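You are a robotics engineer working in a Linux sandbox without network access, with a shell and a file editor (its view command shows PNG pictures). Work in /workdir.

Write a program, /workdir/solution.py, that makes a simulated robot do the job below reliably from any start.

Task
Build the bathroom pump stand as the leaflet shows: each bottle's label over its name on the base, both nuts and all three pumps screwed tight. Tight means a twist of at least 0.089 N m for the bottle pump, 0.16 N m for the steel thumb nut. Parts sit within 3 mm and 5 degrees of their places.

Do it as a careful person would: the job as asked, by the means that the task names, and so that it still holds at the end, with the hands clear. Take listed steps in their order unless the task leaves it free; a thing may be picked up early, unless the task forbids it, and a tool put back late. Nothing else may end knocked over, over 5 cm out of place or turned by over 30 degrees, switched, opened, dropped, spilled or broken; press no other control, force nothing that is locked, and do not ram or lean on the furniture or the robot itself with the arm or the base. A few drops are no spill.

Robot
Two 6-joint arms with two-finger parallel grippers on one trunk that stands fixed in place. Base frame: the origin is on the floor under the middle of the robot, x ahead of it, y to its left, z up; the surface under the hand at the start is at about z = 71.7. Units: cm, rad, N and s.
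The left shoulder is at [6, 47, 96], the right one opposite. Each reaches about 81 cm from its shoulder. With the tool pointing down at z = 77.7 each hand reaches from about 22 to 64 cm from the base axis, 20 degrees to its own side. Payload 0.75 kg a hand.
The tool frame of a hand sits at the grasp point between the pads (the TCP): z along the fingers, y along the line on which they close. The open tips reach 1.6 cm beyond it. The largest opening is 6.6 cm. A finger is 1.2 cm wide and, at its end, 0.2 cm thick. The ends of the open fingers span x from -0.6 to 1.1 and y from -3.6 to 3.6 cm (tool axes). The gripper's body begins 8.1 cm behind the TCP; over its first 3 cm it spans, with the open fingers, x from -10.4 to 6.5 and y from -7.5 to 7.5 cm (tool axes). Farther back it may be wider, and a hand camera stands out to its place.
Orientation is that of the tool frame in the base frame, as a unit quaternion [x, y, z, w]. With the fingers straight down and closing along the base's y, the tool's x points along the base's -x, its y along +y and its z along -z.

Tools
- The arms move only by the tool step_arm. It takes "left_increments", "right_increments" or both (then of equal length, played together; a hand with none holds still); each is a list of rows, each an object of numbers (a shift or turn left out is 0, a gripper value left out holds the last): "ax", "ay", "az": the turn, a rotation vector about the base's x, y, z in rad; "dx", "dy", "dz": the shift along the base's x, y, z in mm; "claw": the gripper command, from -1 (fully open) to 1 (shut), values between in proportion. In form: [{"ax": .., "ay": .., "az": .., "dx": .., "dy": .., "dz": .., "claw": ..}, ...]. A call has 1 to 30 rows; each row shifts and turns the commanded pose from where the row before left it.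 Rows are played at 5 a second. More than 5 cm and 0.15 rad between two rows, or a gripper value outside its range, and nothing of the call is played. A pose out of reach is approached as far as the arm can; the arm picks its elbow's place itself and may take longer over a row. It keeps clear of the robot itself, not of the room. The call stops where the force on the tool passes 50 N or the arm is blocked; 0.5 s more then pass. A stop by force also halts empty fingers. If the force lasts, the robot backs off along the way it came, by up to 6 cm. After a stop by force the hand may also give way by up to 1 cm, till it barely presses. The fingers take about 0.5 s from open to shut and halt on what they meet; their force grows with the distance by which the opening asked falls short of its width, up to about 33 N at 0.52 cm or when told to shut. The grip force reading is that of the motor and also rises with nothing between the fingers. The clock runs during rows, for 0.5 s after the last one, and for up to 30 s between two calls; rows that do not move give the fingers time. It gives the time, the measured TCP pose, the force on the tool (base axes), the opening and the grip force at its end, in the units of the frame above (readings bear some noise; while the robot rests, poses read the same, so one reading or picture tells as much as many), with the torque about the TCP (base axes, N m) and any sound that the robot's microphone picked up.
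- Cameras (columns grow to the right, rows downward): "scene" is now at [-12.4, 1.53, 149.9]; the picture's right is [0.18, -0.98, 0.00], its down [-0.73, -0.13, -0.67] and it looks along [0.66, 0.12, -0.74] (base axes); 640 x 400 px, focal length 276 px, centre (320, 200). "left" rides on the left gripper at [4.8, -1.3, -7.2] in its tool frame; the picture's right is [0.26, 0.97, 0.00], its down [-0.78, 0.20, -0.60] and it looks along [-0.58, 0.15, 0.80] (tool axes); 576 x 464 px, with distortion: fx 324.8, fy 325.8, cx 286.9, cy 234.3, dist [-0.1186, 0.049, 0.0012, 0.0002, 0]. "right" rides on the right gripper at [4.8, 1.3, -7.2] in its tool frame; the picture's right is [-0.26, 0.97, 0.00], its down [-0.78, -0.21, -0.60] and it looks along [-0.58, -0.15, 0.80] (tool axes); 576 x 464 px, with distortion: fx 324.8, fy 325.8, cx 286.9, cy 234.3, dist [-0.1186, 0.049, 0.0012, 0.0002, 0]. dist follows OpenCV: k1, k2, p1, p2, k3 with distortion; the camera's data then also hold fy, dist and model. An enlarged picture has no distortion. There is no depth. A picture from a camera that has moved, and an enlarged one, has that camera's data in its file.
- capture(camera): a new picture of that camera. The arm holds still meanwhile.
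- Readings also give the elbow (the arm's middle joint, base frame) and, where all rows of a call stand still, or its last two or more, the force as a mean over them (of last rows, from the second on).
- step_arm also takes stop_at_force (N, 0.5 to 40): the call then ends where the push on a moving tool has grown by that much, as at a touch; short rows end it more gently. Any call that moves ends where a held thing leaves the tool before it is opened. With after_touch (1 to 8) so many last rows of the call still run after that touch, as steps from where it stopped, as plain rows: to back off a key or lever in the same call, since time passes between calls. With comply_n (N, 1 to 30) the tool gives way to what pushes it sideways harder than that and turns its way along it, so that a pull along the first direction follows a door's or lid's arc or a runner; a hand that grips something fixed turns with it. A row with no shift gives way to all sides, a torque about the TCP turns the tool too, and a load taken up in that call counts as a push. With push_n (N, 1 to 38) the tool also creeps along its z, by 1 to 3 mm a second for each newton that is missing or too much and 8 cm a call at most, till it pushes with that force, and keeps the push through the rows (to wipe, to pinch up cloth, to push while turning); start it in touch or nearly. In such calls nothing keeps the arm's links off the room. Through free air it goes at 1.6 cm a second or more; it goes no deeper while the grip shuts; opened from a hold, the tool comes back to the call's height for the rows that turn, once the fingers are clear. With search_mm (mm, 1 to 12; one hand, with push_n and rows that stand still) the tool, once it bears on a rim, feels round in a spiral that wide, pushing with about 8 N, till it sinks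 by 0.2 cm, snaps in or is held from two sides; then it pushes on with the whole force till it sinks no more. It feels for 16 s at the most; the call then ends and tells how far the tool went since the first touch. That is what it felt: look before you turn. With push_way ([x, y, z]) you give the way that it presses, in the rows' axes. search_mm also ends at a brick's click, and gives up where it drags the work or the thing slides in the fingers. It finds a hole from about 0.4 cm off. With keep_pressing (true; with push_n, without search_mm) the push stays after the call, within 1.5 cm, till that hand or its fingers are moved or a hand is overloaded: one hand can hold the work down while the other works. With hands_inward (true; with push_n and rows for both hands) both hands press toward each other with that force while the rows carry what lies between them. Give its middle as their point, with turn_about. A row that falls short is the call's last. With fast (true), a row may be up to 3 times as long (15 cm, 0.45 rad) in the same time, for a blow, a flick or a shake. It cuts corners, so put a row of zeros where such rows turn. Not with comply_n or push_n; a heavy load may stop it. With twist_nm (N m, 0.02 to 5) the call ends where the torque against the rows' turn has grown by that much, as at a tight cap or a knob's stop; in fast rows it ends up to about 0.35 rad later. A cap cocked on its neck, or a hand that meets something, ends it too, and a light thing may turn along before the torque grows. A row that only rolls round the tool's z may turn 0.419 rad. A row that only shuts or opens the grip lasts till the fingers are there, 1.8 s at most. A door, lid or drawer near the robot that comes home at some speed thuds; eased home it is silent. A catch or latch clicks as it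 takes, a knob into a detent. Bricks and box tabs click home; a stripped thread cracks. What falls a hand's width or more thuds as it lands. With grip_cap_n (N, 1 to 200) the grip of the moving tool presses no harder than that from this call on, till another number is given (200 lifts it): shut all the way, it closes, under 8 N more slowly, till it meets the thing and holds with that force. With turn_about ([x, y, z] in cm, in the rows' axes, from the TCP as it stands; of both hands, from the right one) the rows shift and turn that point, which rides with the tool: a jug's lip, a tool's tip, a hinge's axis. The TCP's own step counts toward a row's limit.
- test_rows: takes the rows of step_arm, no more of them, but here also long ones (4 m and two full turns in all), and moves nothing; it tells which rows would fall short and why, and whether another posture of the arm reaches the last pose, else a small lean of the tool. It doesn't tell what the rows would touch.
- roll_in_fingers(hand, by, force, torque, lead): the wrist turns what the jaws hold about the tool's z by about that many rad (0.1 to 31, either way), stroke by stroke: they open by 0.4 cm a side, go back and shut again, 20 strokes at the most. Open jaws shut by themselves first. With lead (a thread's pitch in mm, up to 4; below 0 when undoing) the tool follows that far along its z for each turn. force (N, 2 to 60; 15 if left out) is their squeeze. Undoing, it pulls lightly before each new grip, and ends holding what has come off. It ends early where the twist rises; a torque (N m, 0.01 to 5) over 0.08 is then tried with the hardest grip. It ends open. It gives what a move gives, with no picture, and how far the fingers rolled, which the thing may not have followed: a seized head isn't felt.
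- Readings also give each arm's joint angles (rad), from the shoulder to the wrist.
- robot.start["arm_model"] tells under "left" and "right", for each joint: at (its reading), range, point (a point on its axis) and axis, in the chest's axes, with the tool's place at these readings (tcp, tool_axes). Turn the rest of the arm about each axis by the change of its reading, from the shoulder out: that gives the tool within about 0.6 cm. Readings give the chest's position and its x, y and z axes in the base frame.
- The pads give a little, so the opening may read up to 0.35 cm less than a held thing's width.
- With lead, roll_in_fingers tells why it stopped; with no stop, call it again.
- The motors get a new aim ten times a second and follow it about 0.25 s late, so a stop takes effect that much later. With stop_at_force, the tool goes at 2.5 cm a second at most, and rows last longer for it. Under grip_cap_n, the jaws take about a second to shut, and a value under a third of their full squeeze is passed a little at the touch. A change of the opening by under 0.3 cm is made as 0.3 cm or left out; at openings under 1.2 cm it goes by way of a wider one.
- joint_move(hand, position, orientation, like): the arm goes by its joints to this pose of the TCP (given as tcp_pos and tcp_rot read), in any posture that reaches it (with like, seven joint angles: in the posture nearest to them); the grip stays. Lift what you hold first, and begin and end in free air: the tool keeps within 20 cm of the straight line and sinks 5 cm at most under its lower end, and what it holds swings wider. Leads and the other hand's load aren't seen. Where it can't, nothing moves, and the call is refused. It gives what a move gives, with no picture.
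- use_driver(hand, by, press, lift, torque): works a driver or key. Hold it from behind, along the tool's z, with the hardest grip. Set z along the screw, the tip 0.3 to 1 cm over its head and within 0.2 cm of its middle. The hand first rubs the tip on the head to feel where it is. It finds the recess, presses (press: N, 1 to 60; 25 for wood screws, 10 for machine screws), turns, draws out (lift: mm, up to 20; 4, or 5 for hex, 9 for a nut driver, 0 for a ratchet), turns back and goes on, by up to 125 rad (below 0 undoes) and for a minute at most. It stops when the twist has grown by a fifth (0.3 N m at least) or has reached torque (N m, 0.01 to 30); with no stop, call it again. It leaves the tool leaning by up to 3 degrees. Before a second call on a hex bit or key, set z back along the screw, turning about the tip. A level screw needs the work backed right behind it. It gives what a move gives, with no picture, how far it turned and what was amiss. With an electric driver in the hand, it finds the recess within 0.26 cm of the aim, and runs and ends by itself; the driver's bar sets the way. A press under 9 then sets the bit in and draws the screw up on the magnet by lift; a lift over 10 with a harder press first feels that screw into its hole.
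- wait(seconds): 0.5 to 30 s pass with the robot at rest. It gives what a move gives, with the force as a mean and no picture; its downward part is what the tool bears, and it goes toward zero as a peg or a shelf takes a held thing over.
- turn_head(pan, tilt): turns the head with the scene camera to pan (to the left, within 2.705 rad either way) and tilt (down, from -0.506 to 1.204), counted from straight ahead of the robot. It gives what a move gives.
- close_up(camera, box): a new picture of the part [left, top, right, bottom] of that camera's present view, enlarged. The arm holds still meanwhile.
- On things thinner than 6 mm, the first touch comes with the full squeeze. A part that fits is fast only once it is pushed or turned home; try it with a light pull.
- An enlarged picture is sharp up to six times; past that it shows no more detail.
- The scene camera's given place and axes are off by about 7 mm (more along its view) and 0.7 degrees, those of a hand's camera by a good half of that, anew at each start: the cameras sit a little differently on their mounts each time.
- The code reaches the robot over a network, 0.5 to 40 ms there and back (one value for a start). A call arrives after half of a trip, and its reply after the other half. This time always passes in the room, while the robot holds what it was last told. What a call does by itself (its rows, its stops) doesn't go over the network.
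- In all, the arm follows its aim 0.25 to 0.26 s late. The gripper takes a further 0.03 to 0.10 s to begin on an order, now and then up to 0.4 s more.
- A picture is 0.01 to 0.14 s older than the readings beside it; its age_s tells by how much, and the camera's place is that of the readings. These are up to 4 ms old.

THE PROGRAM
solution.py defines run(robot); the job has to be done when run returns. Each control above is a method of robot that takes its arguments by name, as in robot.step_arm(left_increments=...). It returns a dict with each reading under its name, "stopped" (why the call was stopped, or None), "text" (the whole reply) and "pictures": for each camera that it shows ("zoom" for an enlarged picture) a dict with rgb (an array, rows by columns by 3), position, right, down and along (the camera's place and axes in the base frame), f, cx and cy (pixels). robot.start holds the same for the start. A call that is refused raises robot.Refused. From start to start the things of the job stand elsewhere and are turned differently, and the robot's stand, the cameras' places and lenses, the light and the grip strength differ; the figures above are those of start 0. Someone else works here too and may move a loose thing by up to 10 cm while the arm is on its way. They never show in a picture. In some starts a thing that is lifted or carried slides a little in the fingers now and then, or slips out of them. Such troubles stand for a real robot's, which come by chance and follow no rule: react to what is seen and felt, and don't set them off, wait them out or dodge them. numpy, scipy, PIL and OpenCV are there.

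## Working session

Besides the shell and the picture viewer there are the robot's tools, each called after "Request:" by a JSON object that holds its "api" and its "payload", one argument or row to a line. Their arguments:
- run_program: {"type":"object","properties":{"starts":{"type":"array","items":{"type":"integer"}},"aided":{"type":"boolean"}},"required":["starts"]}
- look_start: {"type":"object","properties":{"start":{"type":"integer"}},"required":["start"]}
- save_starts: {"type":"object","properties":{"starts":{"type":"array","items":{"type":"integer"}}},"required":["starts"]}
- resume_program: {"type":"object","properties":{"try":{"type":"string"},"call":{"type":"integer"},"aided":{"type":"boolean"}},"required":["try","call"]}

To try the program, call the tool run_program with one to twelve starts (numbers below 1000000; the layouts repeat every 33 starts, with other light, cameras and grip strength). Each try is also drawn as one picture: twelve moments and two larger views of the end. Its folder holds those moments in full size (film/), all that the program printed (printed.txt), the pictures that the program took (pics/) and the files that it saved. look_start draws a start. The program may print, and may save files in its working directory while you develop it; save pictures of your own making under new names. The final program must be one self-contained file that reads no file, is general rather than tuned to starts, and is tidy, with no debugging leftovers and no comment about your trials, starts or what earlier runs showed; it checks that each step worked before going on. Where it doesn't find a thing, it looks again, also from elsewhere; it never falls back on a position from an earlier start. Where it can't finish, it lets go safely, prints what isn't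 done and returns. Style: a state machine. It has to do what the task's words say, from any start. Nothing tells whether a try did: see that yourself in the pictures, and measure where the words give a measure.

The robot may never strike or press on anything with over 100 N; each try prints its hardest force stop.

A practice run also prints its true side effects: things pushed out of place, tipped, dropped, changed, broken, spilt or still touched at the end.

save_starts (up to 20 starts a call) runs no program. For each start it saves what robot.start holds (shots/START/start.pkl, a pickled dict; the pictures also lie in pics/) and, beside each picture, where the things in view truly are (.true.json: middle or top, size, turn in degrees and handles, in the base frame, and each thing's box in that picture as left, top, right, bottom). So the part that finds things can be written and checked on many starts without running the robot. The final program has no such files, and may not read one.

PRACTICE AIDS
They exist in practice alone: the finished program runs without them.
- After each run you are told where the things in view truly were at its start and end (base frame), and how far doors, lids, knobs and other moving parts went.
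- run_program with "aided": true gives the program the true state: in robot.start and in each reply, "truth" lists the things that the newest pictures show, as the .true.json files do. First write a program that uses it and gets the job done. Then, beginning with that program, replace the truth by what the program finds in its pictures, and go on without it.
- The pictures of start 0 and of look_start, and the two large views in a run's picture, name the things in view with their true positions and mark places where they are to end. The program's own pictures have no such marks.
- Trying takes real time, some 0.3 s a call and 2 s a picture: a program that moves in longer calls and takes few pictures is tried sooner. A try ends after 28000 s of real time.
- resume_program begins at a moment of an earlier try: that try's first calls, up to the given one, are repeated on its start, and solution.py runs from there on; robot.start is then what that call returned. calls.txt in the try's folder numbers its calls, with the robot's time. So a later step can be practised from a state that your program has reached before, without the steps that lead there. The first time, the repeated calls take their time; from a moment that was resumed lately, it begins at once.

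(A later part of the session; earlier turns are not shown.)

```bash
cd /workdir && cat src/c_view.py src/d_search.py
```

```text
# ---------------------------------------------------------------------------------------------
# Pictures, and fitting shapes to them
# ---------------------------------------------------------------------------------------------

def camera_pose(picture):
    u, _, v = np.linalg.svd(np.array([picture["right"], picture["down"], picture["along"]]).T)
    return pose(picture["position"], u @ v)


def stitch(pictures):
    """One picture out of equally enlarged parts of a camera's view."""
    first = pictures[0]
    height, width = first["rgb"].shape[:2]
    centres = np.array([(p["cx"], p["cy"]) for p in pictures])
    centre = centres.max(0)
    size = tuple(int(n) for n in centre - centres.min(0) + (width, height))
    weight = np.outer(np.bartlett(height + 2)[1:-1], np.bartlett(width + 2)[1:-1])[..., None] ** 2
    total = 0
    for picture, offset in zip(pictures, centre - centres):
        weighted = np.dstack([picture["rgb"] * weight, weight]).astype(np.float32)
        total = total + cv2.warpAffine(weighted, np.c_[np.eye(2), offset], size)
    return dict(first, rgb=total[..., :3] / (total[..., 3:] + 1e-20), cx=centre[0], cy=centre[1])


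class View:
    """A picture without distortion, with the camera's pose and the solids that may hide things."""

    def __init__(self, picture, camera, screens=()):
        self.rgb, self.f = picture["rgb"], picture["f"]
        self.centre = np.array([picture["cx"], picture["cy"]]) - 0.5
        self.size = np.array(self.rgb.shape[1::-1])
        self.camera, self.screens = camera, list(screens)

    @property
    def eye(self):
        return self.camera[:3, 3]

    def smooth(self):
        return cv2.GaussianBlur(self.rgb.astype(np.float32), (0, 0), 0.8)

    def dark(self):
        """For each pixel how dark it is, from 0 to 1, with small gleams left out."""
        light = cv2.morphologyEx(self.smooth.max(2), cv2.MORPH_OPEN, np.ones((5, 5)))
        return np.clip(2.5 - light / (0.24 * np.percentile(light[::4, ::4], 70) + 1), 0, 1).astype(np.float32)

    def project(self, points):
        local = (points - self.eye) @ self.camera[:3, :3]
        return local[..., :2] / np.maximum(local[..., 2:], 1e-3) * self.f + self.centre

    def shows(self, points, others=(), border=3):
        """Tells for each point whether it is in the picture and not hidden."""
        pixels = self.project(points)
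        shown = ((pixels > border) & (pixels < self.size - 1 - border)).all(1)
        for solid in itertools.chain(self.screens, others):
            if not shown.any():
                break
            shown[shown] = ~solid.hides(points[shown], self.eye)
        return shown

    def sample(self, pixels, image=None):
        """The colours at a two-dimensional array of pixel places."""
        pixels = pixels.astype(np.float32)
        image = self.smooth if image is None else image
        return cv2.remap(image, pixels[..., 0], pixels[..., 1], cv2.INTER_LINEAR,
                         borderMode=cv2.BORDER_REPLICATE)

    def look_up(self, points, others=(), image=None):
        """The colours of those points that the picture shows."""
        pixels = self.project(points[self.shows(points, others)])
        return self.sample(pixels[None], image)[0] if len(pixels) else []

    def outline(self, shape, where, others=()):
        """Place, pixel, outward normal and tone of the edge samples that should be in view."""
        place, slope, normal, tone = shape.outline(where, self.camera)
        keep = self.shows(place, others)
        return place[keep], slope[keep] * self.f + self.centre, normal[keep], tone[keep]

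    def find_edges(self, pixels, normal, tone, reach):
        """Looks along each normal for the best edge; gives its offset and its strength, 0 to 1."""
        offsets = np.arange(-reach - 1, reach + 1.01, 0.5)
        line = pixels[:, None] + offsets[:, None] * normal[:, None]
        aside = 1.5 * (normal[:, ::-1] * (1, -1))[:, None]
        profile = (self.sample(line - aside) + self.sample(line) + self.sample(line + aside)) / 3
        rise = profile[:, 2:] - profile[:, :-2]
        step = norm(rise, axis=2) * (rise.sum(2) * tone[:, None] <= 0)
        inner, offsets = step[:, 1:-1], offsets[2:-2]
        peaks = np.where((inner >= step[:, 2:]) & (inner > step[:, :-2]), inner, 0)
        best = (peaks / (peaks + 15) * np.exp(-0.5 * (offsets / (0.6 * reach)) ** 2)).argmax(1)
        rows = np.arange(len(pixels))
        before, top, after = (step[rows, best + k] for k in range(3))
        fine = 0.25 * (before - after) / np.minimum(before - 2 * top + after, -1e-6)
        strength = peaks[rows, best]
        return np.where(strength > 0, offsets[best] + fine, 0), strength / (strength + 10)


class Fit:
    """A shape's pose fitted to the edges in some views.

    spread tells how far the pose, or else the pivot, may be off (a nudge); reach how far an edge is
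    sought at first. Of the count edge samples that should show, quality is the share that was found.
    """

    FINEST = 0.12

    def __init__(self, shape, guess, views, spread, reach=0.5, others=(), pivot=None):
        root = (np.eye(6) if pivot is None else lever(guess, pivot)) / np.c_[list(spread)]
        prior, self.pose = root.T @ root, guess
        self.quality, self.count, self.information = 0.0, 0, np.zeros((6, 6))
        rounds = int(np.ceil(np.log(self.FINEST / reach) / np.log(0.62))) + 1
        for width in reach * 0.62 ** np.arange(rounds):
            found = [m for m in (self._measure(shape, v, width, others) for v in views) if m]
            if not found:
                self.quality, self.count = 0.0, 0
                return
            slope, offset, strength, scatter = (np.concatenate(column) for column in zip(*found))
            pull = prior @ difference(guess, self.pose)
            change = np.zeros(6)
            for _ in range(6):
                weight = strength / (1 + ((offset - slope @ change) / scatter) ** 2) ** 2
                self.information = slope.T @ (slope * weight[:, None])
                change = np.linalg.solve(self.information + prior, slope.T @ (weight * offset) + pull)
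            self.pose = nudged(self.pose, change)
            hits = (np.abs(offset - slope @ change) < 1) & (strength > 0.3)
            self.quality, self.count = hits.mean(), len(hits)

    def _measure(self, shape, view, width, others):
        """How each sample moves with the pose, and where its edge is, in units of its tolerance."""
        place, pixels, normal, tone = view.outline(shape, self.pose, others)
        if not len(place):
            return None
        depth = (place - view.eye) @ view.camera[:3, 2]
        scale = view.f / np.median(depth)
        tolerance = max(1.0, self.FINEST / 2 * scale)
        reach = int(np.clip(width * scale, 2 * tolerance, 45) + 0.5)
        inward = -((pixels - view.centre) * normal).sum(1)
        gradient = np.c_[view.f * normal, inward] @ view.camera[:3, :3].T / depth[:, None]
        slope = np.c_[gradient, np.cross(place - self.pose[:3, 3], gradient)]
        offset, strength = view.find_edges(pixels, normal, tone, reach)
        return slope / tolerance, offset / tolerance, strength, np.full(len(place), 0.3 * reach / tolerance)


def refitted(fit, shape, views, spread, others):
    """A fit, or a clearly better one that starts a little beside it."""
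    steps = np.diag([0.35, 0.35, 0, 0, 0, 0.5 / norm(shape.solid.at(fit.pose).points[:, :2].std(0))])[[0, 1, 5, 2]]
    steps[3, :3] = 0.4 * unit(views[0].eye - fit.pose[:3, 3])
    for step, sign in itertools.product(steps, (-1, 1)):
        if fit.quality < 0.8:
            other = Fit(shape, nudged(fit.pose, sign * step), views, spread, 0.4, others)
            fit = other if other.quality > fit.quality + 0.06 and other.count > 0.8 * fit.count else fit
    return fit


class Drift:
    """The small nudge between where the scene camera sees the stand and where an arm finds it."""

    SPREAD = np.array([0.25, 0.25, 0.06, 0.001, 0.001, 0.006])

    def __init__(self, arm):
        self.arm, self.q = arm, arm.q
        self.information, self.pull = np.diag(1 / self.SPREAD ** 2), np.zeros(6)

    def holds_for(self, arm):
        return arm is self.arm and np.abs(arm.q - self.q).max() < 0.7

    def add(self, stand, fit, nudge, pivot, floor):
        """Takes in a nudge of a fitted pose. At the pivot, the fit is no more exact than the floor."""
        forth = lever(fit.pose, pivot)
        back, slope = np.linalg.inv(forth), lever(stand, pivot)
        weight = 0.25 * back.T @ fit.information @ back
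        weight = weight @ np.linalg.inv(np.eye(6) + np.diag(np.square(floor)) @ weight)
        self.information = self.information + slope.T @ weight @ slope
        self.pull = self.pull + slope.T @ weight @ forth @ nudge

    @property
    def nudge(self):
        return np.linalg.solve(self.information, self.pull)


class Chart:
    """A view's edges and dark places, laid onto level planes over the table."""

    CELL, LEVEL, WAYS, MARGIN = 0.4, 1.2, 28, 70
    DARK, HIDDEN = 1 << 28, 1 << 29

    def __init__(self, view, zone, table, others=()):
        self.view, self.table = view, table
        self.solids = view.screens + list(others)
        self.corner = np.array([zone[0][0], zone[1][1]])
        self.columns, self.rows = (np.subtract(zone[1], zone[0]) / self.CELL).astype(int) + 1
        blur = 0.4 * self.CELL / 2 * view.f / (view.eye[2] - table)
        self.image = cv2.GaussianBlur(view.smooth, (0, 0), blur) if blur > 0.8 else view.smooth
        self.layers, self.answers = {}, {}

    def place(self, row, column):
        return np.array([self.corner[0] + self.CELL * column, self.corner[1] - self.CELL * row, self.table])

    def _hidden(self, z):
        """Marks the pixels in which something else stands before the plane at this height."""
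        mask = np.zeros(self.image.shape[:2], np.uint8)
        for solid in self.solids:
            for piece in solid.pieces:
                corners = put(solid.where, piece)
                if corners[:, 2].max() > z + 0.3:
                    corners[:, 2] = np.maximum(corners[:, 2], z)
                    pixels = np.clip(self.view.project(corners), -2e4, 2e4).astype(np.int32)
                    cv2.fillConvexPoly(mask, cv2.convexHull(pixels), 255)
        return mask

    def _layer(self, level):
        """For each cell a bit for each way in which it gets brighter there, and two more bits."""
        view, step = self.view, self.CELL / 2
        x, y, z = self.place(-self.MARGIN, -self.MARGIN) + UP * level * self.LEVEL
        lens = np.array([[view.f, 0, view.centre[0]], [0, view.f, view.centre[1]], [0, 0, 1]])
        plane = lens @ inv(view.camera)[:3] @ np.array([[step, 0, x], [0, -step, y], [0, 0, z], [0, 0, 1]])
        size = 2 * (self.columns + 2 * self.MARGIN), 2 * (self.rows + 2 * self.MARGIN)

        def flat(image, outside=0):
            return cv2.warpPerspective(image, plane, size, flags=cv2.INTER_LINEAR | cv2.WARP_INVERSE_MAP,
                                       borderValue=outside)

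        image = flat(self.image)
        dx, dy = cv2.Sobel(image, -1, 1, 0), cv2.Sobel(image, -1, 0, 1)
        ones = np.ones((1, 3), np.float32)
        strong = cv2.transform(dx * dx + dy * dy, ones) > 55 ** 2
        way = cv2.phase(cv2.transform(dx, ones), cv2.transform(dy, ones)) * (self.WAYS / (2 * PI)) + 0.5
        bits = strong * (1 << way.astype(np.int32) % self.WAYS)
        bits = bits[1:-1:2] | bits[2::2] | bits[:-2:2]
        bits = bits[:, 1:-1:2] | bits[:, 2::2] | bits[:, :-2:2]
        behind = np.add.outer(plane[2, 1] * np.arange(size[1]), plane[2, 0] * np.arange(size[0])) + plane[2, 2] < 1
        hidden = (cv2.dilate(flat(self._hidden(z), 255), np.ones((3, 3))) > 0) | behind
        bits |= self.DARK * (flat(view.dark)[1:-1:2, 1:-1:2] > 0.5)
        return np.where(hidden[1:-1:2, 1:-1:2], self.HIDDEN, bits)

    def _answer(self, level, wanted):
        """3 where the wanted bits are found, 0 where they are missing, 1 where the cell is hidden."""
        if (level, wanted) not in self.answers:
            if level not in self.layers:
                self.layers[level] = self._layer(level)
            layer = self.layers[level]
            self.answers[level, wanted] = (layer & wanted > 0) * np.uint8(3) + (layer == self.HIDDEN)
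        return self.answers[level, wanted]

    def score(self, shape, rest, first, last):
        """For each cell of these rows, how well the shape in this resting pose fits there."""
        middle = self.place((first + last) / 2, self.columns / 2)
        where, above = pose(middle) @ rest, pose(self.view.eye) @ turn_x(PI)
        place, _, normal, tone = shape.outline(where, above)
        if not len(place) or place[:, 2].max() > self.view.eye[2] - 2:
            return np.zeros((last - first, self.columns), np.float32)
        way = np.round(np.arctan2(*-normal.T[::-1]) * self.WAYS / (2 * PI)).astype(int)
        rising, falling = (sum(1 << (way + turn + k) % self.WAYS for k in (-1, 0, 1)) for turn in (0, self.WAYS // 2))
        wanted = rising * (tone >= 0) + falling * (tone <= 0)
        some = np.linspace(0, len(place) - 1, min(len(place), 85 - len(shape.dark))).astype(int)
        place = np.vstack([place[some], put(where, shape.dark)])
        wanted = np.r_[wanted[some], np.full(len(shape.dark), self.DARK)]
        level = np.round((place[:, 2] - self.table) / self.LEVEL).astype(int)
        sight = place - self.view.eye
        place = self.view.eye + sight * ((self.table + level * self.LEVEL - self.view.eye[2]) / sight[:, 2])[:, None]
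        offset = np.round((place - middle)[:, :2] * (1, -1) / self.CELL - 0.5).astype(int)
        offset = np.clip(offset + self.MARGIN, 0, 2 * self.MARGIN - 1)
        total = np.zeros((last - first, self.columns), np.uint8)
        for height, bits, (column, row) in zip(level.tolist(), wanted.tolist(), offset.tolist()):
            total += self._answer(height, bits)[first + row:last + row, column:column + self.columns]
        return total * np.float32(1 / (3 * len(place)))


def candidates(shape, rests, charts, count):
    """The poses in which the shape fits best on these charts of one zone, with their scores."""
    chart = charts[0]
    best = np.zeros((chart.rows, chart.columns), np.float32)
    which = np.zeros(best.shape, int)
    strip = 0.6 * (chart.view.eye[2] - chart.table) / chart.CELL
    bounds = np.linspace(0, chart.rows, int(chart.rows / strip) + 2).astype(int)
    for first, last in zip(bounds, bounds[1:]):
        for index, rest in enumerate(rests):
            score = sum(c.score(shape, rest, first, last) for c in charts) / len(charts)
            which[first:last][score > best[first:last]] = index
            best[first:last] = np.maximum(best[first:last], score)
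    for c in charts:
        c.answers.clear()
    result = []
    for _ in range(count):
        row, column = np.unravel_index(best.argmax(), best.shape)
        if best[row, column] < 0.4:
            break
        result.append((best[row, column], pose(chart.place(row, column)) @ rests[which[row, column]]))
        best[max(row - 3, 0):row + 4, max(column - 3, 0):column + 4] = 0
    return result


def turned(rest, span, step):
    """A resting pose turned about the vertical through a span of angles."""
    return [turn_z(yaw) @ rest for yaw in np.linspace(0, span, int(span / step + 0.5), endpoint=False)]
```

```bash
cd /workdir && cat src/e_arm.py
```

```text
# ---------------------------------------------------------------------------------------------
# The arms
# ---------------------------------------------------------------------------------------------

UPPER_ARM, FOREARM, HAND_LENGTH = np.array([5.955, 0.0, 30.0]), 30.0, 19.976
JOINT_LOW = np.array([-1.6, -1.3, 0.4, -2.8, 0.22, -2.95])
JOINT_HIGH = np.array([1.9, 1.19, 2.8, 2.8, 2.12, 2.95])
# How far each joint gives way to the weight on it, and how far friction keeps it behind its command.
SAG = np.array([0.0, 0.0093, 0.014, 0.04, 0.03, 0.0])
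FRICTION = np.array([0.0045, 0.0025, 0.002, 0.001, 0.0, 0.005])
FRICTION_BY_WEIGHT = np.array([0.0, 0.0057, 0.006, 0.012, 0.0, 0.0])
FLEX = rad([0.0, 0.08, 0.33, 1.0, 0.6, 0.0])
# An arm's errors: its joints' offsets, its camera's place, its mounting, and how much it flexes.
ERROR_SPREAD = np.r_[0.02, 0.012, 0.012, 0.05, 0.05, 0.05, 0.3, 0.3, 0.6, 0.005, 0.005, 0.005,
                     0.4, 0.4, 0.3, 0.005, 0.005, 0.3]
FULL_OPENING = 6.6


def weight_on_joints(q):
    """How strongly the arm's own weight turns each joint."""
    pitch = q[1] + q[2]
    s, c = np.sin(pitch), np.cos(pitch)
    elbow = s + 0.2 * (s * np.cos(q[4]) + c * np.cos(q[3]) * np.sin(q[4]))
    return np.array([0, 1.35 * np.sin(q[1] + 0.196) + elbow, elbow, -0.2 * s * np.sin(q[3]) * np.sin(q[4]),
                     0.2 * (c * np.sin(q[4]) + s * np.cos(q[3]) * np.cos(q[4])), 0])


class Kinematics:
    """One arm's geometry, and the errors between its readings and where it truly is."""

    def __init__(self, side, start):
        self.side, self.sign = side, -1 if side == "left" else 1
        self.shoulder = np.round(start["chest position"], 1) + (6, -47 * self.sign, 0)
        self.mount = inv(self.tool_reading(start)) @ camera_pose(start["pictures"][side])
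        self.set_errors(np.zeros(len(ERROR_SPREAD)))

    def set_errors(self, errors):
        self.errors = errors
        self.root = pose(self.shoulder) @ from_vector(np.r_[errors[12:17], 0])
        self.camera_mount = self.mount @ from_vector(errors[6:12])

    def tool_reading(self, reply):
        axes = Rotation.from_quat(reply[self.side + "_tcp_rot"]).as_matrix()
        return pose(reply[self.side + "_tcp_pos"], axes)

    def frames(self, q, root=None):
        """The poses of shoulder, elbow, wrist and tool."""
        upper = (self.root if root is None else root) @ turn_z(self.sign * q[0]) @ turn_y(q[1])
        elbow = upper @ pose(UPPER_ARM) @ turn_y(q[2])
        wrist = elbow @ shift(z=FOREARM) @ turn_z(self.sign * q[3]) @ turn_y(q[4])
        return upper, elbow, wrist, wrist @ turn_z(self.sign * q[5]) @ shift(z=HAND_LENGTH)

    def forward(self, q):
        return self.frames(q)[3]

    def nominal(self, reading):
        """The tool's pose as the robot itself reckons it."""
        return self.frames(reading, pose(self.shoulder))[3]

    def jacobian(self, q):
        """The tool's nudge for a turn of each joint."""
        upper, elbow, wrist, tool = self.frames(q)
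        axes = np.array([self.sign * UP, upper[:3, 1], elbow[:3, 1], self.sign * elbow[:3, 2], wrist[:3, 1],
                         self.sign * wrist[:3, 2]])
        places = np.array([m[:3, 3] for m in (upper, upper, elbow, wrist, wrist, wrist)])
        return np.c_[np.cross(axes, tool[:3, 3] - places), axes].T

    def joint_reading(self, reply):
        """The joint angles that agree best with all readings of a reply."""
        q = np.delete(reply[self.side + "_joint angles"], 2)
        trust = np.array([0.05, 0.05, 0.05, 0.6, 0.6, 0.6])
        slope = trust[:, None] * self.jacobian(q)
        gap = trust * difference(self.tool_reading(reply), self.nominal(q))
        return q + np.linalg.solve(slope.T @ slope + np.eye(6), slope.T @ gap)

    def inverse(self, tool):
        """The joint angles for one tool pose or many, elbow up and wrist bent forward; NaN if too far."""
        tool = inv(self.root) @ tool
        x, y, z = np.moveaxis(tool[..., :3, 3] - HAND_LENGTH * tool[..., :3, 2], -1, 0)
        length, bend = norm(UPPER_ARM), np.arctan2(UPPER_ARM[0], UPPER_ARM[2])
        cosine = (x * x + y * y + z * z - length ** 2 - FOREARM ** 2) / (2 * length * FOREARM)
        elbow, waist = np.arccos(np.where(np.abs(cosine) < 1, cosine, np.nan)), np.arctan2(y, x)
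        lean = np.arctan2(np.hypot(x, y), z) - np.arctan2(FOREARM * np.sin(elbow), length + FOREARM * cosine)
        cw, sw, cp, sp = (f(angle)[..., None] for angle in (waist, lean + elbow) for f in (np.cos, np.sin))
        outward, w1 = cw * tool[..., 0, :3] + sw * tool[..., 1, :3], cw * tool[..., 1, :3] - sw * tool[..., 0, :3]
        w0, w2 = cp * outward - sp * tool[..., 2, :3], sp * outward + cp * tool[..., 2, :3]
        return np.stack([self.sign * waist, lean - bend, elbow + bend, self.sign * np.arctan2(w1[..., 2], w0[..., 2]),
                         np.arccos(np.clip(w2[..., 2], -1, 1)), self.sign * np.arctan2(w2[..., 1], -w2[..., 0])], -1)

    def offsets(self, reading):
        return self.errors[:6] + FLEX * (1 + self.errors[17]) * weight_on_joints(reading)

    def true_joints(self, reading):
        return reading + self.offsets(reading)

    def reading_for(self, q):
        return q - self.offsets(q - self.errors[:6])

    def camera(self, q):
        return self.forward(q) @ self.camera_mount

    def slack(self, q):
        """How far each joint is from the end of its range, and the hand's back from the forearm."""
        reading = q - self.errors[:6]
        bend, roll = q[..., 4:5], q[..., 5:]
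        folded = 10.4 * np.sin(bend) * -np.cos(roll) - 8.9 * np.cos(bend)
        return np.concatenate([np.minimum(reading - JOINT_LOW, JOINT_HIGH - reading), (12.4 - folded) / 6], -1)

    def strain(self, q):
        """The cost of postures: infinite where a joint has no play left."""
        slack = np.nan_to_num(self.slack(q), nan=-1.0)
        cost = (np.clip(1 - slack / 0.25, 0, 1) ** 2).sum(-1) + np.abs(q) @ (0, 0, 0, 0.2, 0, 0.05)
        return np.where(slack.min(-1) > 0.03, cost, np.inf)

    def solve(self, tool):
        """The true joint angles for a tool pose within the joints' ranges, or None."""
        q = self.inverse(tool)
        return q if (self.slack(q) > 0).all() else None


class Mishap(Exception):
    """A step didn't go as planned."""


class Arm(Kinematics):
    """Moves one arm along joint paths, making up for its sag and friction."""

    def __init__(self, rig, side):
        super().__init__(side, rig.reply)
        self.rig, self.load, self.idle_torque = rig, None, None
        self.forget_command()

    @property
    def reading(self):
        return self.joint_reading(self.rig.reply)

    @property
    def q(self):
        return self.true_joints(self.reading)

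    @property
    def tool(self):
        return self.forward(self.q)

    @property
    def opening(self):
        return self.rig.reply[self.side + "_gripper_width"]

    @property
    def holds(self):
        return self.load is not None and self.opening > max(0.06, 0.6 * self.load.grasp.width - 0.15)

    def forget_command(self):
        """Takes the command from the readings, after the robot has set it by itself."""
        self.goal = self.reading
        self.aim = self.goal - SAG * weight_on_joints(self.goal)

    def take_stock(self):
        """With nothing touching the hand, learns from where the joints rest where the command stands."""
        lag, self.goal = self.goal - self.reading, self.reading
        distance = norm(self.jacobian(self.goal)[:3] @ lag)
        self.aim = self.aim - lag / max(1.0, distance / 1.6)
        if distance > 2.4:
            raise Mishap("the hand is held back")

    def rows(self, path, fast=False):
        rows, (longest, widest) = [], (14.0, 0.43) if fast else (4.7, 0.14)
        for q in path:
            goal = self.reading_for(q)
            step, weight = goal - self.goal, weight_on_joints(goal)
            lead = np.sign(step) * (np.abs(step) > 2e-4) * (FRICTION + FRICTION_BY_WEIGHT * np.abs(weight))
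            aim = goal - SAG * weight + lead
            change = difference(self.nominal(aim), self.nominal(self.aim))
            count = int(max(norm(change[:3]) / longest, norm(change[3:]) / widest)) + 1
            tools = [self.nominal(a) for a in np.linspace(self.aim, aim, count + 1)]
            for before, after in zip(tools, tools[1:]):
                numbers = difference(after, before) * (10, 10, 10, 1, 1, 1)
                rows.append(dict(zip(("dx", "dy", "dz", "ax", "ay", "az"), numbers.tolist())))
            self.goal, self.aim = goal, aim
        return rows

    def play(self, rows, **options):
        for first in range(0, len(rows), 30):
            reply = self.rig.call("step_arm", **{self.side + "_increments": rows[first:first + 30]}, **options)
            if reply["stopped"] or "out of reach" in reply["text"]:
                self.forget_command()
                raise Mishap(reply["stopped"] or "out of reach")

    def follow(self, path, free=True, fast=False, rest=1, **options):
        """Runs through a list of true joint angles; free tells that nothing touches the hand."""
        if fast:
            options["fast"] = True
        self.play(self.rows(path, fast) + [{"dx": 0.0}] * rest, **options)
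        if free:
            self.take_stock()

    def sweep(self, a, b, length=4.0, angle=0.13):
        """Joint angles from a (left out) to b, so close that the tool moves little between them."""
        tools = [self.forward(q) for q in np.linspace(a, b, 5)]
        changes = np.array([difference(m, n) for m, n in zip(tools, tools[1:])])
        count = int(4 * max(norm(changes[:, :3], axis=1).max() / length, norm(changes[:, 3:], axis=1).max() / angle))
        return list(np.linspace(a, b, count + 2)[1:])

    def glide(self, postures):
        """Moves swiftly through these postures, easing off at each."""
        path = []
        for a, b in zip(postures, postures[1:]):
            count = len(self.sweep(a, b, 6.0 if self.load else 8.0, 0.28 if self.load else 0.38)) + 2
            pace = np.minimum(np.minimum(np.arange(count), np.arange(count)[::-1]) + 1, 3)
            path += list(a + np.outer(np.cumsum(pace) / pace.sum(), b - a))
        self.follow(path, fast=True)

    def passable(self, path):
        """Tells for each posture of a path whether it follows smoothly, and strains no joint's range anew."""
        smooth = np.abs(np.diff(path, axis=0, prepend=path[:1])).max(1) < 0.5
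        return smooth & (self.slack(path) > np.minimum(self.slack(path[0]), 0) - 0.025).all(1)

    def line(self, a, b, length=1.0):
        """Joint angles that take the tool straight from pose a (left out) to b."""
        change = difference(b, a)
        count = int(max(norm(change[:3]) / length, norm(change[3:]) / 0.1)) + 1
        path = self.inverse(np.array([nudged(a, change * k / count) for k in range(count + 1)]))
        if not self.passable(path).all():
            raise Mishap("the arm has no straight way to its aim")
        return list(path[1:])

    def fine_step(self, q, held, target, leeway):
        """Joint angles near q that bring the frame held in the hand to its target.

        The waist and the elbow stick and slip, so they are left out where the leeway (a nudge)
        allows it.
        """
        for joints in ([3, 4], [3, 4, 5], [1, 3, 4], [1, 3, 4, 5], [0, 1, 3, 4, 5], list(range(6))):
            result = q.copy()
            for _ in range(3):
                tool = self.forward(result)
                slope = self.jacobian(result)
                slope[:3] += np.cross(slope[3:].T, tool[:3, :3] @ held[:3, 3]).T
                miss = difference(target, tool @ held)
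                result[joints] += np.linalg.lstsq(slope[:, joints] / leeway[:, None], miss / leeway)[0]
            if (np.abs(difference(target, self.forward(result) @ held)) < leeway).all():
                break
        if np.abs(result - q).max() > 0.5:
            raise Mishap("the arm has no way to its aim")
        return result

    def steer(self, held, target, leeway, tolerance, tries):
        """In free air, corrects the arm till the held frame is sideways within the tolerance; gives its miss."""
        miss, stalled = difference(target, self.tool @ held), 0.0
        for _ in range(tries):
            if norm(miss[:2]) < tolerance and (np.abs(miss[2:]) < leeway[2:]).all():
                break
            step = self.fine_step(self.q, held, target, leeway) - self.q
            step[4] *= 0.5 if abs(step[4]) < 0.006 else 1
            self.follow(self.sweep(self.q, self.q + step, 1.2))
            miss = difference(target, self.tool @ held)
            stalled += miss[:3]
            if norm(stalled) > 2.4:
                raise Mishap("the hand is held back")
        return miss

    def press(self, held, target, leeway, length=0.4):
        """Leads the held frame toward a target that it may not get to; gives where it got."""
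        start = self.true_joints(self.goal)
        self.follow(self.sweep(start, self.fine_step(start, held, target, leeway), length), free=False)
        return self.tool @ held

    def relax(self):
        """Stops pressing, so that the hand won't jump when it lets go."""
        self.goal = self.reading
        self.follow([self.q], free=False, rest=0)

    def set_opening(self, width, **options):
        self.play([{"claw": float(np.clip(1 - 2 * width / FULL_OPENING, -1, 1))}], **options)

    def twist(self, held, angle):
        """Turns the held frame clockwise about its z axis; gives the torque that then acts against it."""
        q = self.true_joints(self.goal)
        start = self.forward(q) @ held
        targets = np.array([start @ turn_z(-step) for step in np.linspace(0, angle, int(abs(angle) / 0.41) + 2)[1:]])
        path = self.inverse(targets @ inv(held))
        if not (self.slack(path) > -0.07).all():
            raise Mishap("the hand can't turn that far")
        if abs(held[2, 2]) > 0.998:
            leeway = np.array([0.01, 0.01, 0.1, 0.06, 0.06, 0.01])
            path = [self.fine_step(np.r_[q[:3], exact[3:]], held, target, leeway) for exact, target in zip(path, targets)]
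        self.follow(path, free=False, fast=True, rest=0)
        return -np.dot(self.rig.reply[self.side + "_wrist_torque"], self.tool_reading(self.rig.reply)[:3, 2])

    def feel_idling(self):
        """In free air, learns the torque that the wrist reads from its own friction."""
        way = max((1, -1), key=lambda w: self.slack(self.q + (0, 0, 0, 0, 0, 0.4 * w * self.sign))[5:].min())
        self.idle_torque = np.mean([abs(self.twist(turn_x(PI), way * angle)) for angle in [0.1] * 4 + [-0.1] * 4])

    def parts(self, q, opening):
        """The solids of fingers, palm and forearm."""
        _, elbow, _, tool = self.frames(q)
        return [fingers_solid(round(opening, 1)).at(tool), PALM.at(tool), FOREARM_SOLID.at(elbow)]


class Rig:
    """The robot, its last readings and its two arms."""

    def __init__(self, robot):
        self.robot, self.reply = robot, robot.start
        self.arms = [Arm(self, "left"), Arm(self, "right")]

    def call(self, name, **arguments):
        reply = getattr(self.robot, name)(**arguments)
        if "left_tcp_pos" in reply:
            self.reply = reply
        return reply


class Calibration:
    """Finds the errors of both arms, and the base's pose, from hand-camera sights of the base."""

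    BASE_SPREAD = np.array([1.5, 1.5, 1.5, 0.03])
    SIGHT_FLOOR = np.diag(np.square([0.03, 0.03, 0.03, 0.0015, 0.0015, 0.0015]))

    def __init__(self, arms, base):
        self.arms, self.first_base, self.base = list(arms), base, base
        self.sights, self.state = [], np.zeros(4 + 2 * len(ERROR_SPREAD))

    def sight(self, arm, reading, view, fit):
        """A fit as the base's pose in the camera, with the matrix that weighs its error."""
        axes = np.kron(np.eye(2), fit.pose[:3, :3])
        covariance = 4 * np.linalg.inv(axes.T @ fit.information @ axes + 0.1 * np.eye(6)) + self.SIGHT_FLOOR
        weight = np.linalg.cholesky(np.linalg.inv(covariance)).T
        return arm, reading, inv(view.camera) @ fit.pose, weight

    def _adopt(self, state):
        x, y, z, yaw = state[:4] * self.BASE_SPREAD
        self.state, self.base = state, nudged(self.first_base, np.array([x, y, z, 0, 0, yaw]))
        for arm, errors in zip(self.arms, state[4:].reshape(2, -1)):
            arm.set_errors(errors * ERROR_SPREAD)

    def misfits(self):
        return np.array([weight @ to_vector(inv(arm.camera(arm.true_joints(reading)) @ seen) @ self.base)
                         for arm, reading, seen, weight in self.sights])

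    def update(self):
        def residuals(state):
            self._adopt(state)
            misfits = self.misfits()
            return np.r_[(misfits / (1 + (misfits ** 2).sum(1, keepdims=True) / 16) ** 0.4).ravel(), state]

        self._adopt(least_squares(residuals, self.state, method="lm", xtol=1e-4, ftol=1e-4).x)
```

```bash
cd /workdir && cat src/f_world.py
```

```text
# ---------------------------------------------------------------------------------------------
# What is known about the things on the table
# ---------------------------------------------------------------------------------------------

ZONE = ((19, -64), (82, 70))
SEAT, NUT_SEAT, NUT_TRAVEL, PUMP_SEAT, PUMP_TRAVEL = 0.8, POST_TOP + PLATE_THICKNESS, 0.62, 12.85, 0.8
FINISHED_STAND = Solid.around([box_corners((-12.8, -3.35, 0), (12.8, 3.35, POCKET_FLOOR)),
                               box_corners((-12.8, -2.6, 0), (12.8, 2.6, 14)),
                               box_corners((-7.8, -3, 14), (7.8, 1.5, PUMP_SEAT + PUMP_TOP))], 1.0)
UPRIGHT, LOOSE = (0.6, 0.6, 0.2, 0.01, 0.01, 0.1), (0.6, 0.6, 0.6, 0.15, 0.15, 0.15)


def pump_lying(height, lean=0.0):
    return shift(z=height) @ turn_y(PI / 2 + lean) @ shift(z=-0.8) @ turn_z(PI)


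def is_perched(slot):
    """Tells whether a pump at this pose on the base hangs on the rim of its bottle's neck."""
    return slot[2, 2] > 0.95 and slot[2, 3] + 3 * norm(slot[:2, 2]) > PUMP_SEAT + PUMP_TRAVEL + 0.6


class Kind:
    """A sort of thing: how it looks and how it may rest on the table.

    rests holds groups of resting poses, the likeliest first. A fit counts from the given quality
    on, and the thing is looked at from the given distance.
    """

    def __init__(self, name, shape, quality, distance, *rests, sketch=None):
        self.name, self.shape, self.sketch = name, shape, sketch or shape
        self.quality, self.distance, self.rests = quality, distance, rests

    def spread(self, where):
        """How far a pose found by the search may be off."""
        return LOOSE if self.name == "pump" or (self.name == "bottle" and where[2, 2] < 0.99) else UPRIGHT


EYE = np.eye(4)
KINDS = {kind.name: kind for kind in (
    Kind("leaflet", LEAFLET, 0.68, 45, turned(turn_z(-2.7), 2.3, 0.025)),
    Kind("holder", HOLDER, 0.62, 40,
         turned(EYE, PI, 0.06) + turned(shift(z=11.25) @ turn_y(PI / 2) @ shift(z=-5.35), 2 * PI, 0.1),
         turned(shift(z=4.47) @ turn_x(1.76), 2 * PI, 0.06) + turned(shift(z=10.7) @ turn_x(PI), PI, 0.06)),
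    Kind("base", BASE, 0.6, 36, turned(EYE, PI, 0.045)),
    Kind("plate", PLATE, 0.7, 34, turned(shift(z=REST_HEIGHT), PI, 0.045), turned(EYE, PI, 0.045)),
    Kind("bottle", BOTTLE, 0.62, 28, turned(EYE, PI / 2, 0.17),
         [rest for height, lean in ((2.3, 0), (3.8, 0.3), (3.8, -0.2))
          for rest in turned(shift(z=height) @ turn_y(PI / 2 + lean) @ shift(z=-6), 2 * PI, 0.09)]),
    Kind("nut", NUT, 0.74, 21, [EYE], [shift(z=0.6)]),
    Kind("pump", PUMP, 0.58, 27, [rest for height in (1.42, 2.05) for rest in turned(pump_lying(height), 2 * PI, 0.05)],
         [rest for height, lean in ((2.8, 0), (1.5, 0.15), (1.9, -0.15), (2.9, 0.17), (2.6, -0.2))
          for rest in turned(pump_lying(height, lean), 2 * PI, 0.06)], sketch=PUMP_SKETCH))}


class Thing:
    """A thing on the table. Its pose is None while it is lost; slot is its pose on the base."""

    def __init__(self, kind, name=None):
        self.kind, self.name = KINDS[kind], name or kind
        self.last_pose, self.warmth, self.moves = None, 0.0, 0
        self.twisted, self.caught = 0.0, False
        self.lose()

    def lose(self):
        self.pose, self.solid = None, None
        self.doubt()

    def doubt(self):
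        """Keeps no more of what is known about the thing than roughly where it is."""
        self.slot, self.examined, self.tight = None, False, False
        self.front_known = self.kind.name != "bottle"

    def set_pose(self, where):
        self.pose, self.last_pose, self.solid = where, where, self.kind.shape.solid.at(where)

    @property
    def done(self):
        return self.slot is not None and (self.tight or self.kind.name in ("bottle", "plate"))


class World:
    def __init__(self, shoulder_height):
        self.table, self.deck, self.rest = 72.0, DECK.at(shift(z=shoulder_height)), None
        self.leaflet, self.holder, self.base, self.plate = (Thing(n) for n in ("leaflet", "holder", "base", "plate"))
        self.bottles = [Thing("bottle", name + " bottle") for name in ("body wash", "conditioner", "shampoo")]
        self.nuts, self.pumps = [Thing("nut") for _ in range(2)], [Thing("pump") for _ in range(3)]
        self.steps = [self.bottles, [self.plate], self.nuts, self.pumps]
        self.parts = sum(self.steps, [])
        self.things = [self.leaflet, self.holder, self.base] + self.parts
        self.pockets, self.holder_home = [POCKET_PITCH, 0, -POCKET_PITCH], None
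        xs, ys = (np.arange(low + 2, high, 2.0) for low, high in zip(*ZONE))
        self.grid, self.grid_shape = np.array(list(itertools.product(xs, ys, [0.0]))), (len(xs), len(ys))
        self.unseen, self.bare = np.ones(len(self.grid)), np.zeros(len(self.grid), bool)

    def solids(self, *left_out):
        left_out += tuple(self.riders()) if self.holder in left_out else ()
        things = [t.solid for t in self.things if t.solid and t not in left_out]
        return things + [self.deck] + ([self.rest] if self.rest else [])

    @property
    def mounted(self):
        return [t for t in self.parts if t.slot is not None]

    @property
    def loose(self):
        return [t for t in self.parts if t.slot is None and t.solid]

    @property
    def holder_away(self):
        if self.holder_home is None or self.holder.pose is None:
            return self.holder_home is not None
        return norm(difference(self.holder.pose, self.holder_home) * (1, 1, 1, 10, 10, 10)) > 2.5

    def riders(self):
        """The small parts that lie in the holder and go where it goes."""
        small = [t for t in self.nuts + self.pumps if t.solid and self.holder.solid]
        return [t for t in small
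                if (np.abs(put(inv(self.holder.pose) @ t.pose, (0, 0, 0.8)) - 5 * UP) < (10.5, 4.6, 4.2)).all()]

    def body(self, thing):
        """The solid that moves with a thing, in its own frame."""
        if thing is not self.holder:
            return thing.kind.shape.solid
        pieces = [put(inv(thing.pose) @ t.pose, piece) for t in self.riders() for piece in t.kind.shape.pieces]
        return Solid.around(HOLDER.pieces + pieces, HOLDER.step)

    def move(self, thing, where):
        """Moves a thing together with what is on it."""
        for rider in self.riders() if thing is self.holder else []:
            rider.set_pose(where @ inv(thing.pose) @ rider.pose)
        for part in self.mounted if thing is self.base else []:
            part.set_pose(where @ part.slot)
        thing.set_pose(where)

    def mount(self, thing, slot):
        thing.slot, thing.examined = slot, True
        thing.set_pose(self.base.pose @ slot)

    @contextlib.contextmanager
    def supposing(self, moved=(), gone=(), finished=False):
        """Within this, some things are moved or gone, and the stand may be as good as finished."""
        saved = [dict(vars(t)) for t in self.things]
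        for thing, where in moved:
            self.move(thing, where)
        for thing in gone:
            thing.solid = None
        if finished:
            self.base.solid = FINISHED_STAND.at(self.base.pose)
        try:
            yield
        finally:
            for thing, state in zip(self.things, saved):
                vars(thing).update(state)

    def stand(self):
        """The shape of the base with the bottles and the plate that are on it, and those things."""
        members = [t for t in self.mounted if t.kind.name in ("bottle", "plate")]
        return Shape.joined([(BASE, EYE)] + [(t.kind.shape, t.slot) for t in members]), members + [self.base]

    def slots(self, thing):
        """The poses, in the base's frame, in which this thing may be let go, with a cost for each."""
        if thing is self.holder:
            return [inv(self.base.pose) @ (thing.pose if self.holder_home is None else self.holder_home)], [0]
        if thing in self.bottles:
            return [shift(self.pockets[self.bottles.index(thing)], 0, SEAT)], [0]
        if thing is self.plate:
            return [shift(z=POST_TOP) @ turn_z(yaw) for yaw in (0, PI)], [0, 0]
        if thing in self.nuts:
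            places, z = (-POST_X, POST_X), NUT_SEAT + NUT_TRAVEL
        else:
            places, z = self.pockets, PUMP_SEAT + PUMP_TRAVEL
        taken = [t.slot[0, 3] for t in self.mounted if t.kind is thing.kind and t is not thing]
        slots = [shift(x, 0, z) @ turn for x in places if all(abs(x - other) > 1 for other in taken)
                 for turn in turned(EYE, 2 * PI, PI / 12)]
        return slots, [0.08 * abs(slot[0, 3]) + 0.3 * (slot[0, 0] < 0.99) for slot in slots]

    def slot_at(self, thing, where):
        """The slot in which a thing seen at this pose sits, or None."""
        local = inv(self.base.last_pose) @ where
        for slot in self.slots(thing)[0]:
            if thing in self.pumps and is_perched(local) and norm(local[:2, 3] - slot[:2, 3]) < 1:
                return local
            if thing in self.nuts + self.pumps:
                height = np.clip(local[2, 3], NUT_SEAT if thing in self.nuts else PUMP_SEAT, slot[2, 3])
                slot = shift(slot[0, 3], 0, height) @ turn_z(heading(local[:3, 0]))
            if (np.abs(difference(local, slot)) < (0.3, 0.3, 0.35, 0.09, 0.09, 0.08)).all():
                return slot
        return None

    def on_stand(self, where):
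        """Tells whether a thing at this pose stands in the base or sits on it."""
        x, y, z = put(inv(self.base.last_pose), where[:3, 3])
        return abs(x) < POST_X + 1 and abs(y) < 1 and z > 0.3 and where[2, 2] > 0.95

    def spots(self, thing, origin):
        """The poses on bare table in which a thing that lay at origin may be put down, with a cost for each."""
        def same_side_up(lying, step):
            return max((lying @ turn for turn in turned(EYE, 2 * PI, step)), key=lambda m: m[2, :3] @ origin[2, :3])

        rests = [same_side_up(pump_lying(COLLAR_RADIUS) @ shift(z=2), PI / 12) if thing in self.pumps else EYE]
        if thing in self.bottles and origin[2, 2] < 0.7:
            rests.append(same_side_up(shift(z=BOTTLE_HALF) @ turn_y(PI / 2) @ shift(z=-7), PI / 2))
        if thing is self.holder:
            rests = [pose((0, 0, origin[2, 3] - HOLDER.solid.at(origin).low[2]), origin[:3, :3])]
        turns = [turn for rest in rests for turn in turned(rest, 2 * PI, 2 * PI if thing in self.nuts else PI / 6)]
        body, others = self.body(thing), self.solids(thing)
        outlines = [body.at(turn).points[::len(body.points) // 50] for turn in turns]
        vacated = thing.solid.distance(self.grid + UP * (self.table + 0.3)) < 2.5
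        bare = cv2.erode((self.bare | vacated).reshape(self.grid_shape).astype(np.uint8), np.ones((3, 3)))
        poses, costs = [], []
        for x, y in itertools.product(np.arange(25, 62, 4), np.arange(-60, 58, 4)):
            for turn, outline in zip(turns, outlines):
                points = outline + (x, y, self.table)
                cells = np.round((points - self.grid[0])[:, :2] / 2).astype(int)
                if (cells >= 0).all() and (cells < bare.shape).all() and bare[tuple(cells.T)].all():
                    low, high = points.min(0) - 6, points.max(0) + 6
                    gap = min([6] + [o.distance(points).min() for o in others if (high > o.low).all() and (low < o.high).all()])
                    if gap > 2:
                        poses.append(shift(x, y, self.table) @ turn)
                        costs.append(0.3 * (6 - gap) + 0.015 * norm(poses[-1][:3, 3] - self.base.pose[:3, 3]))
        return poses, costs
```

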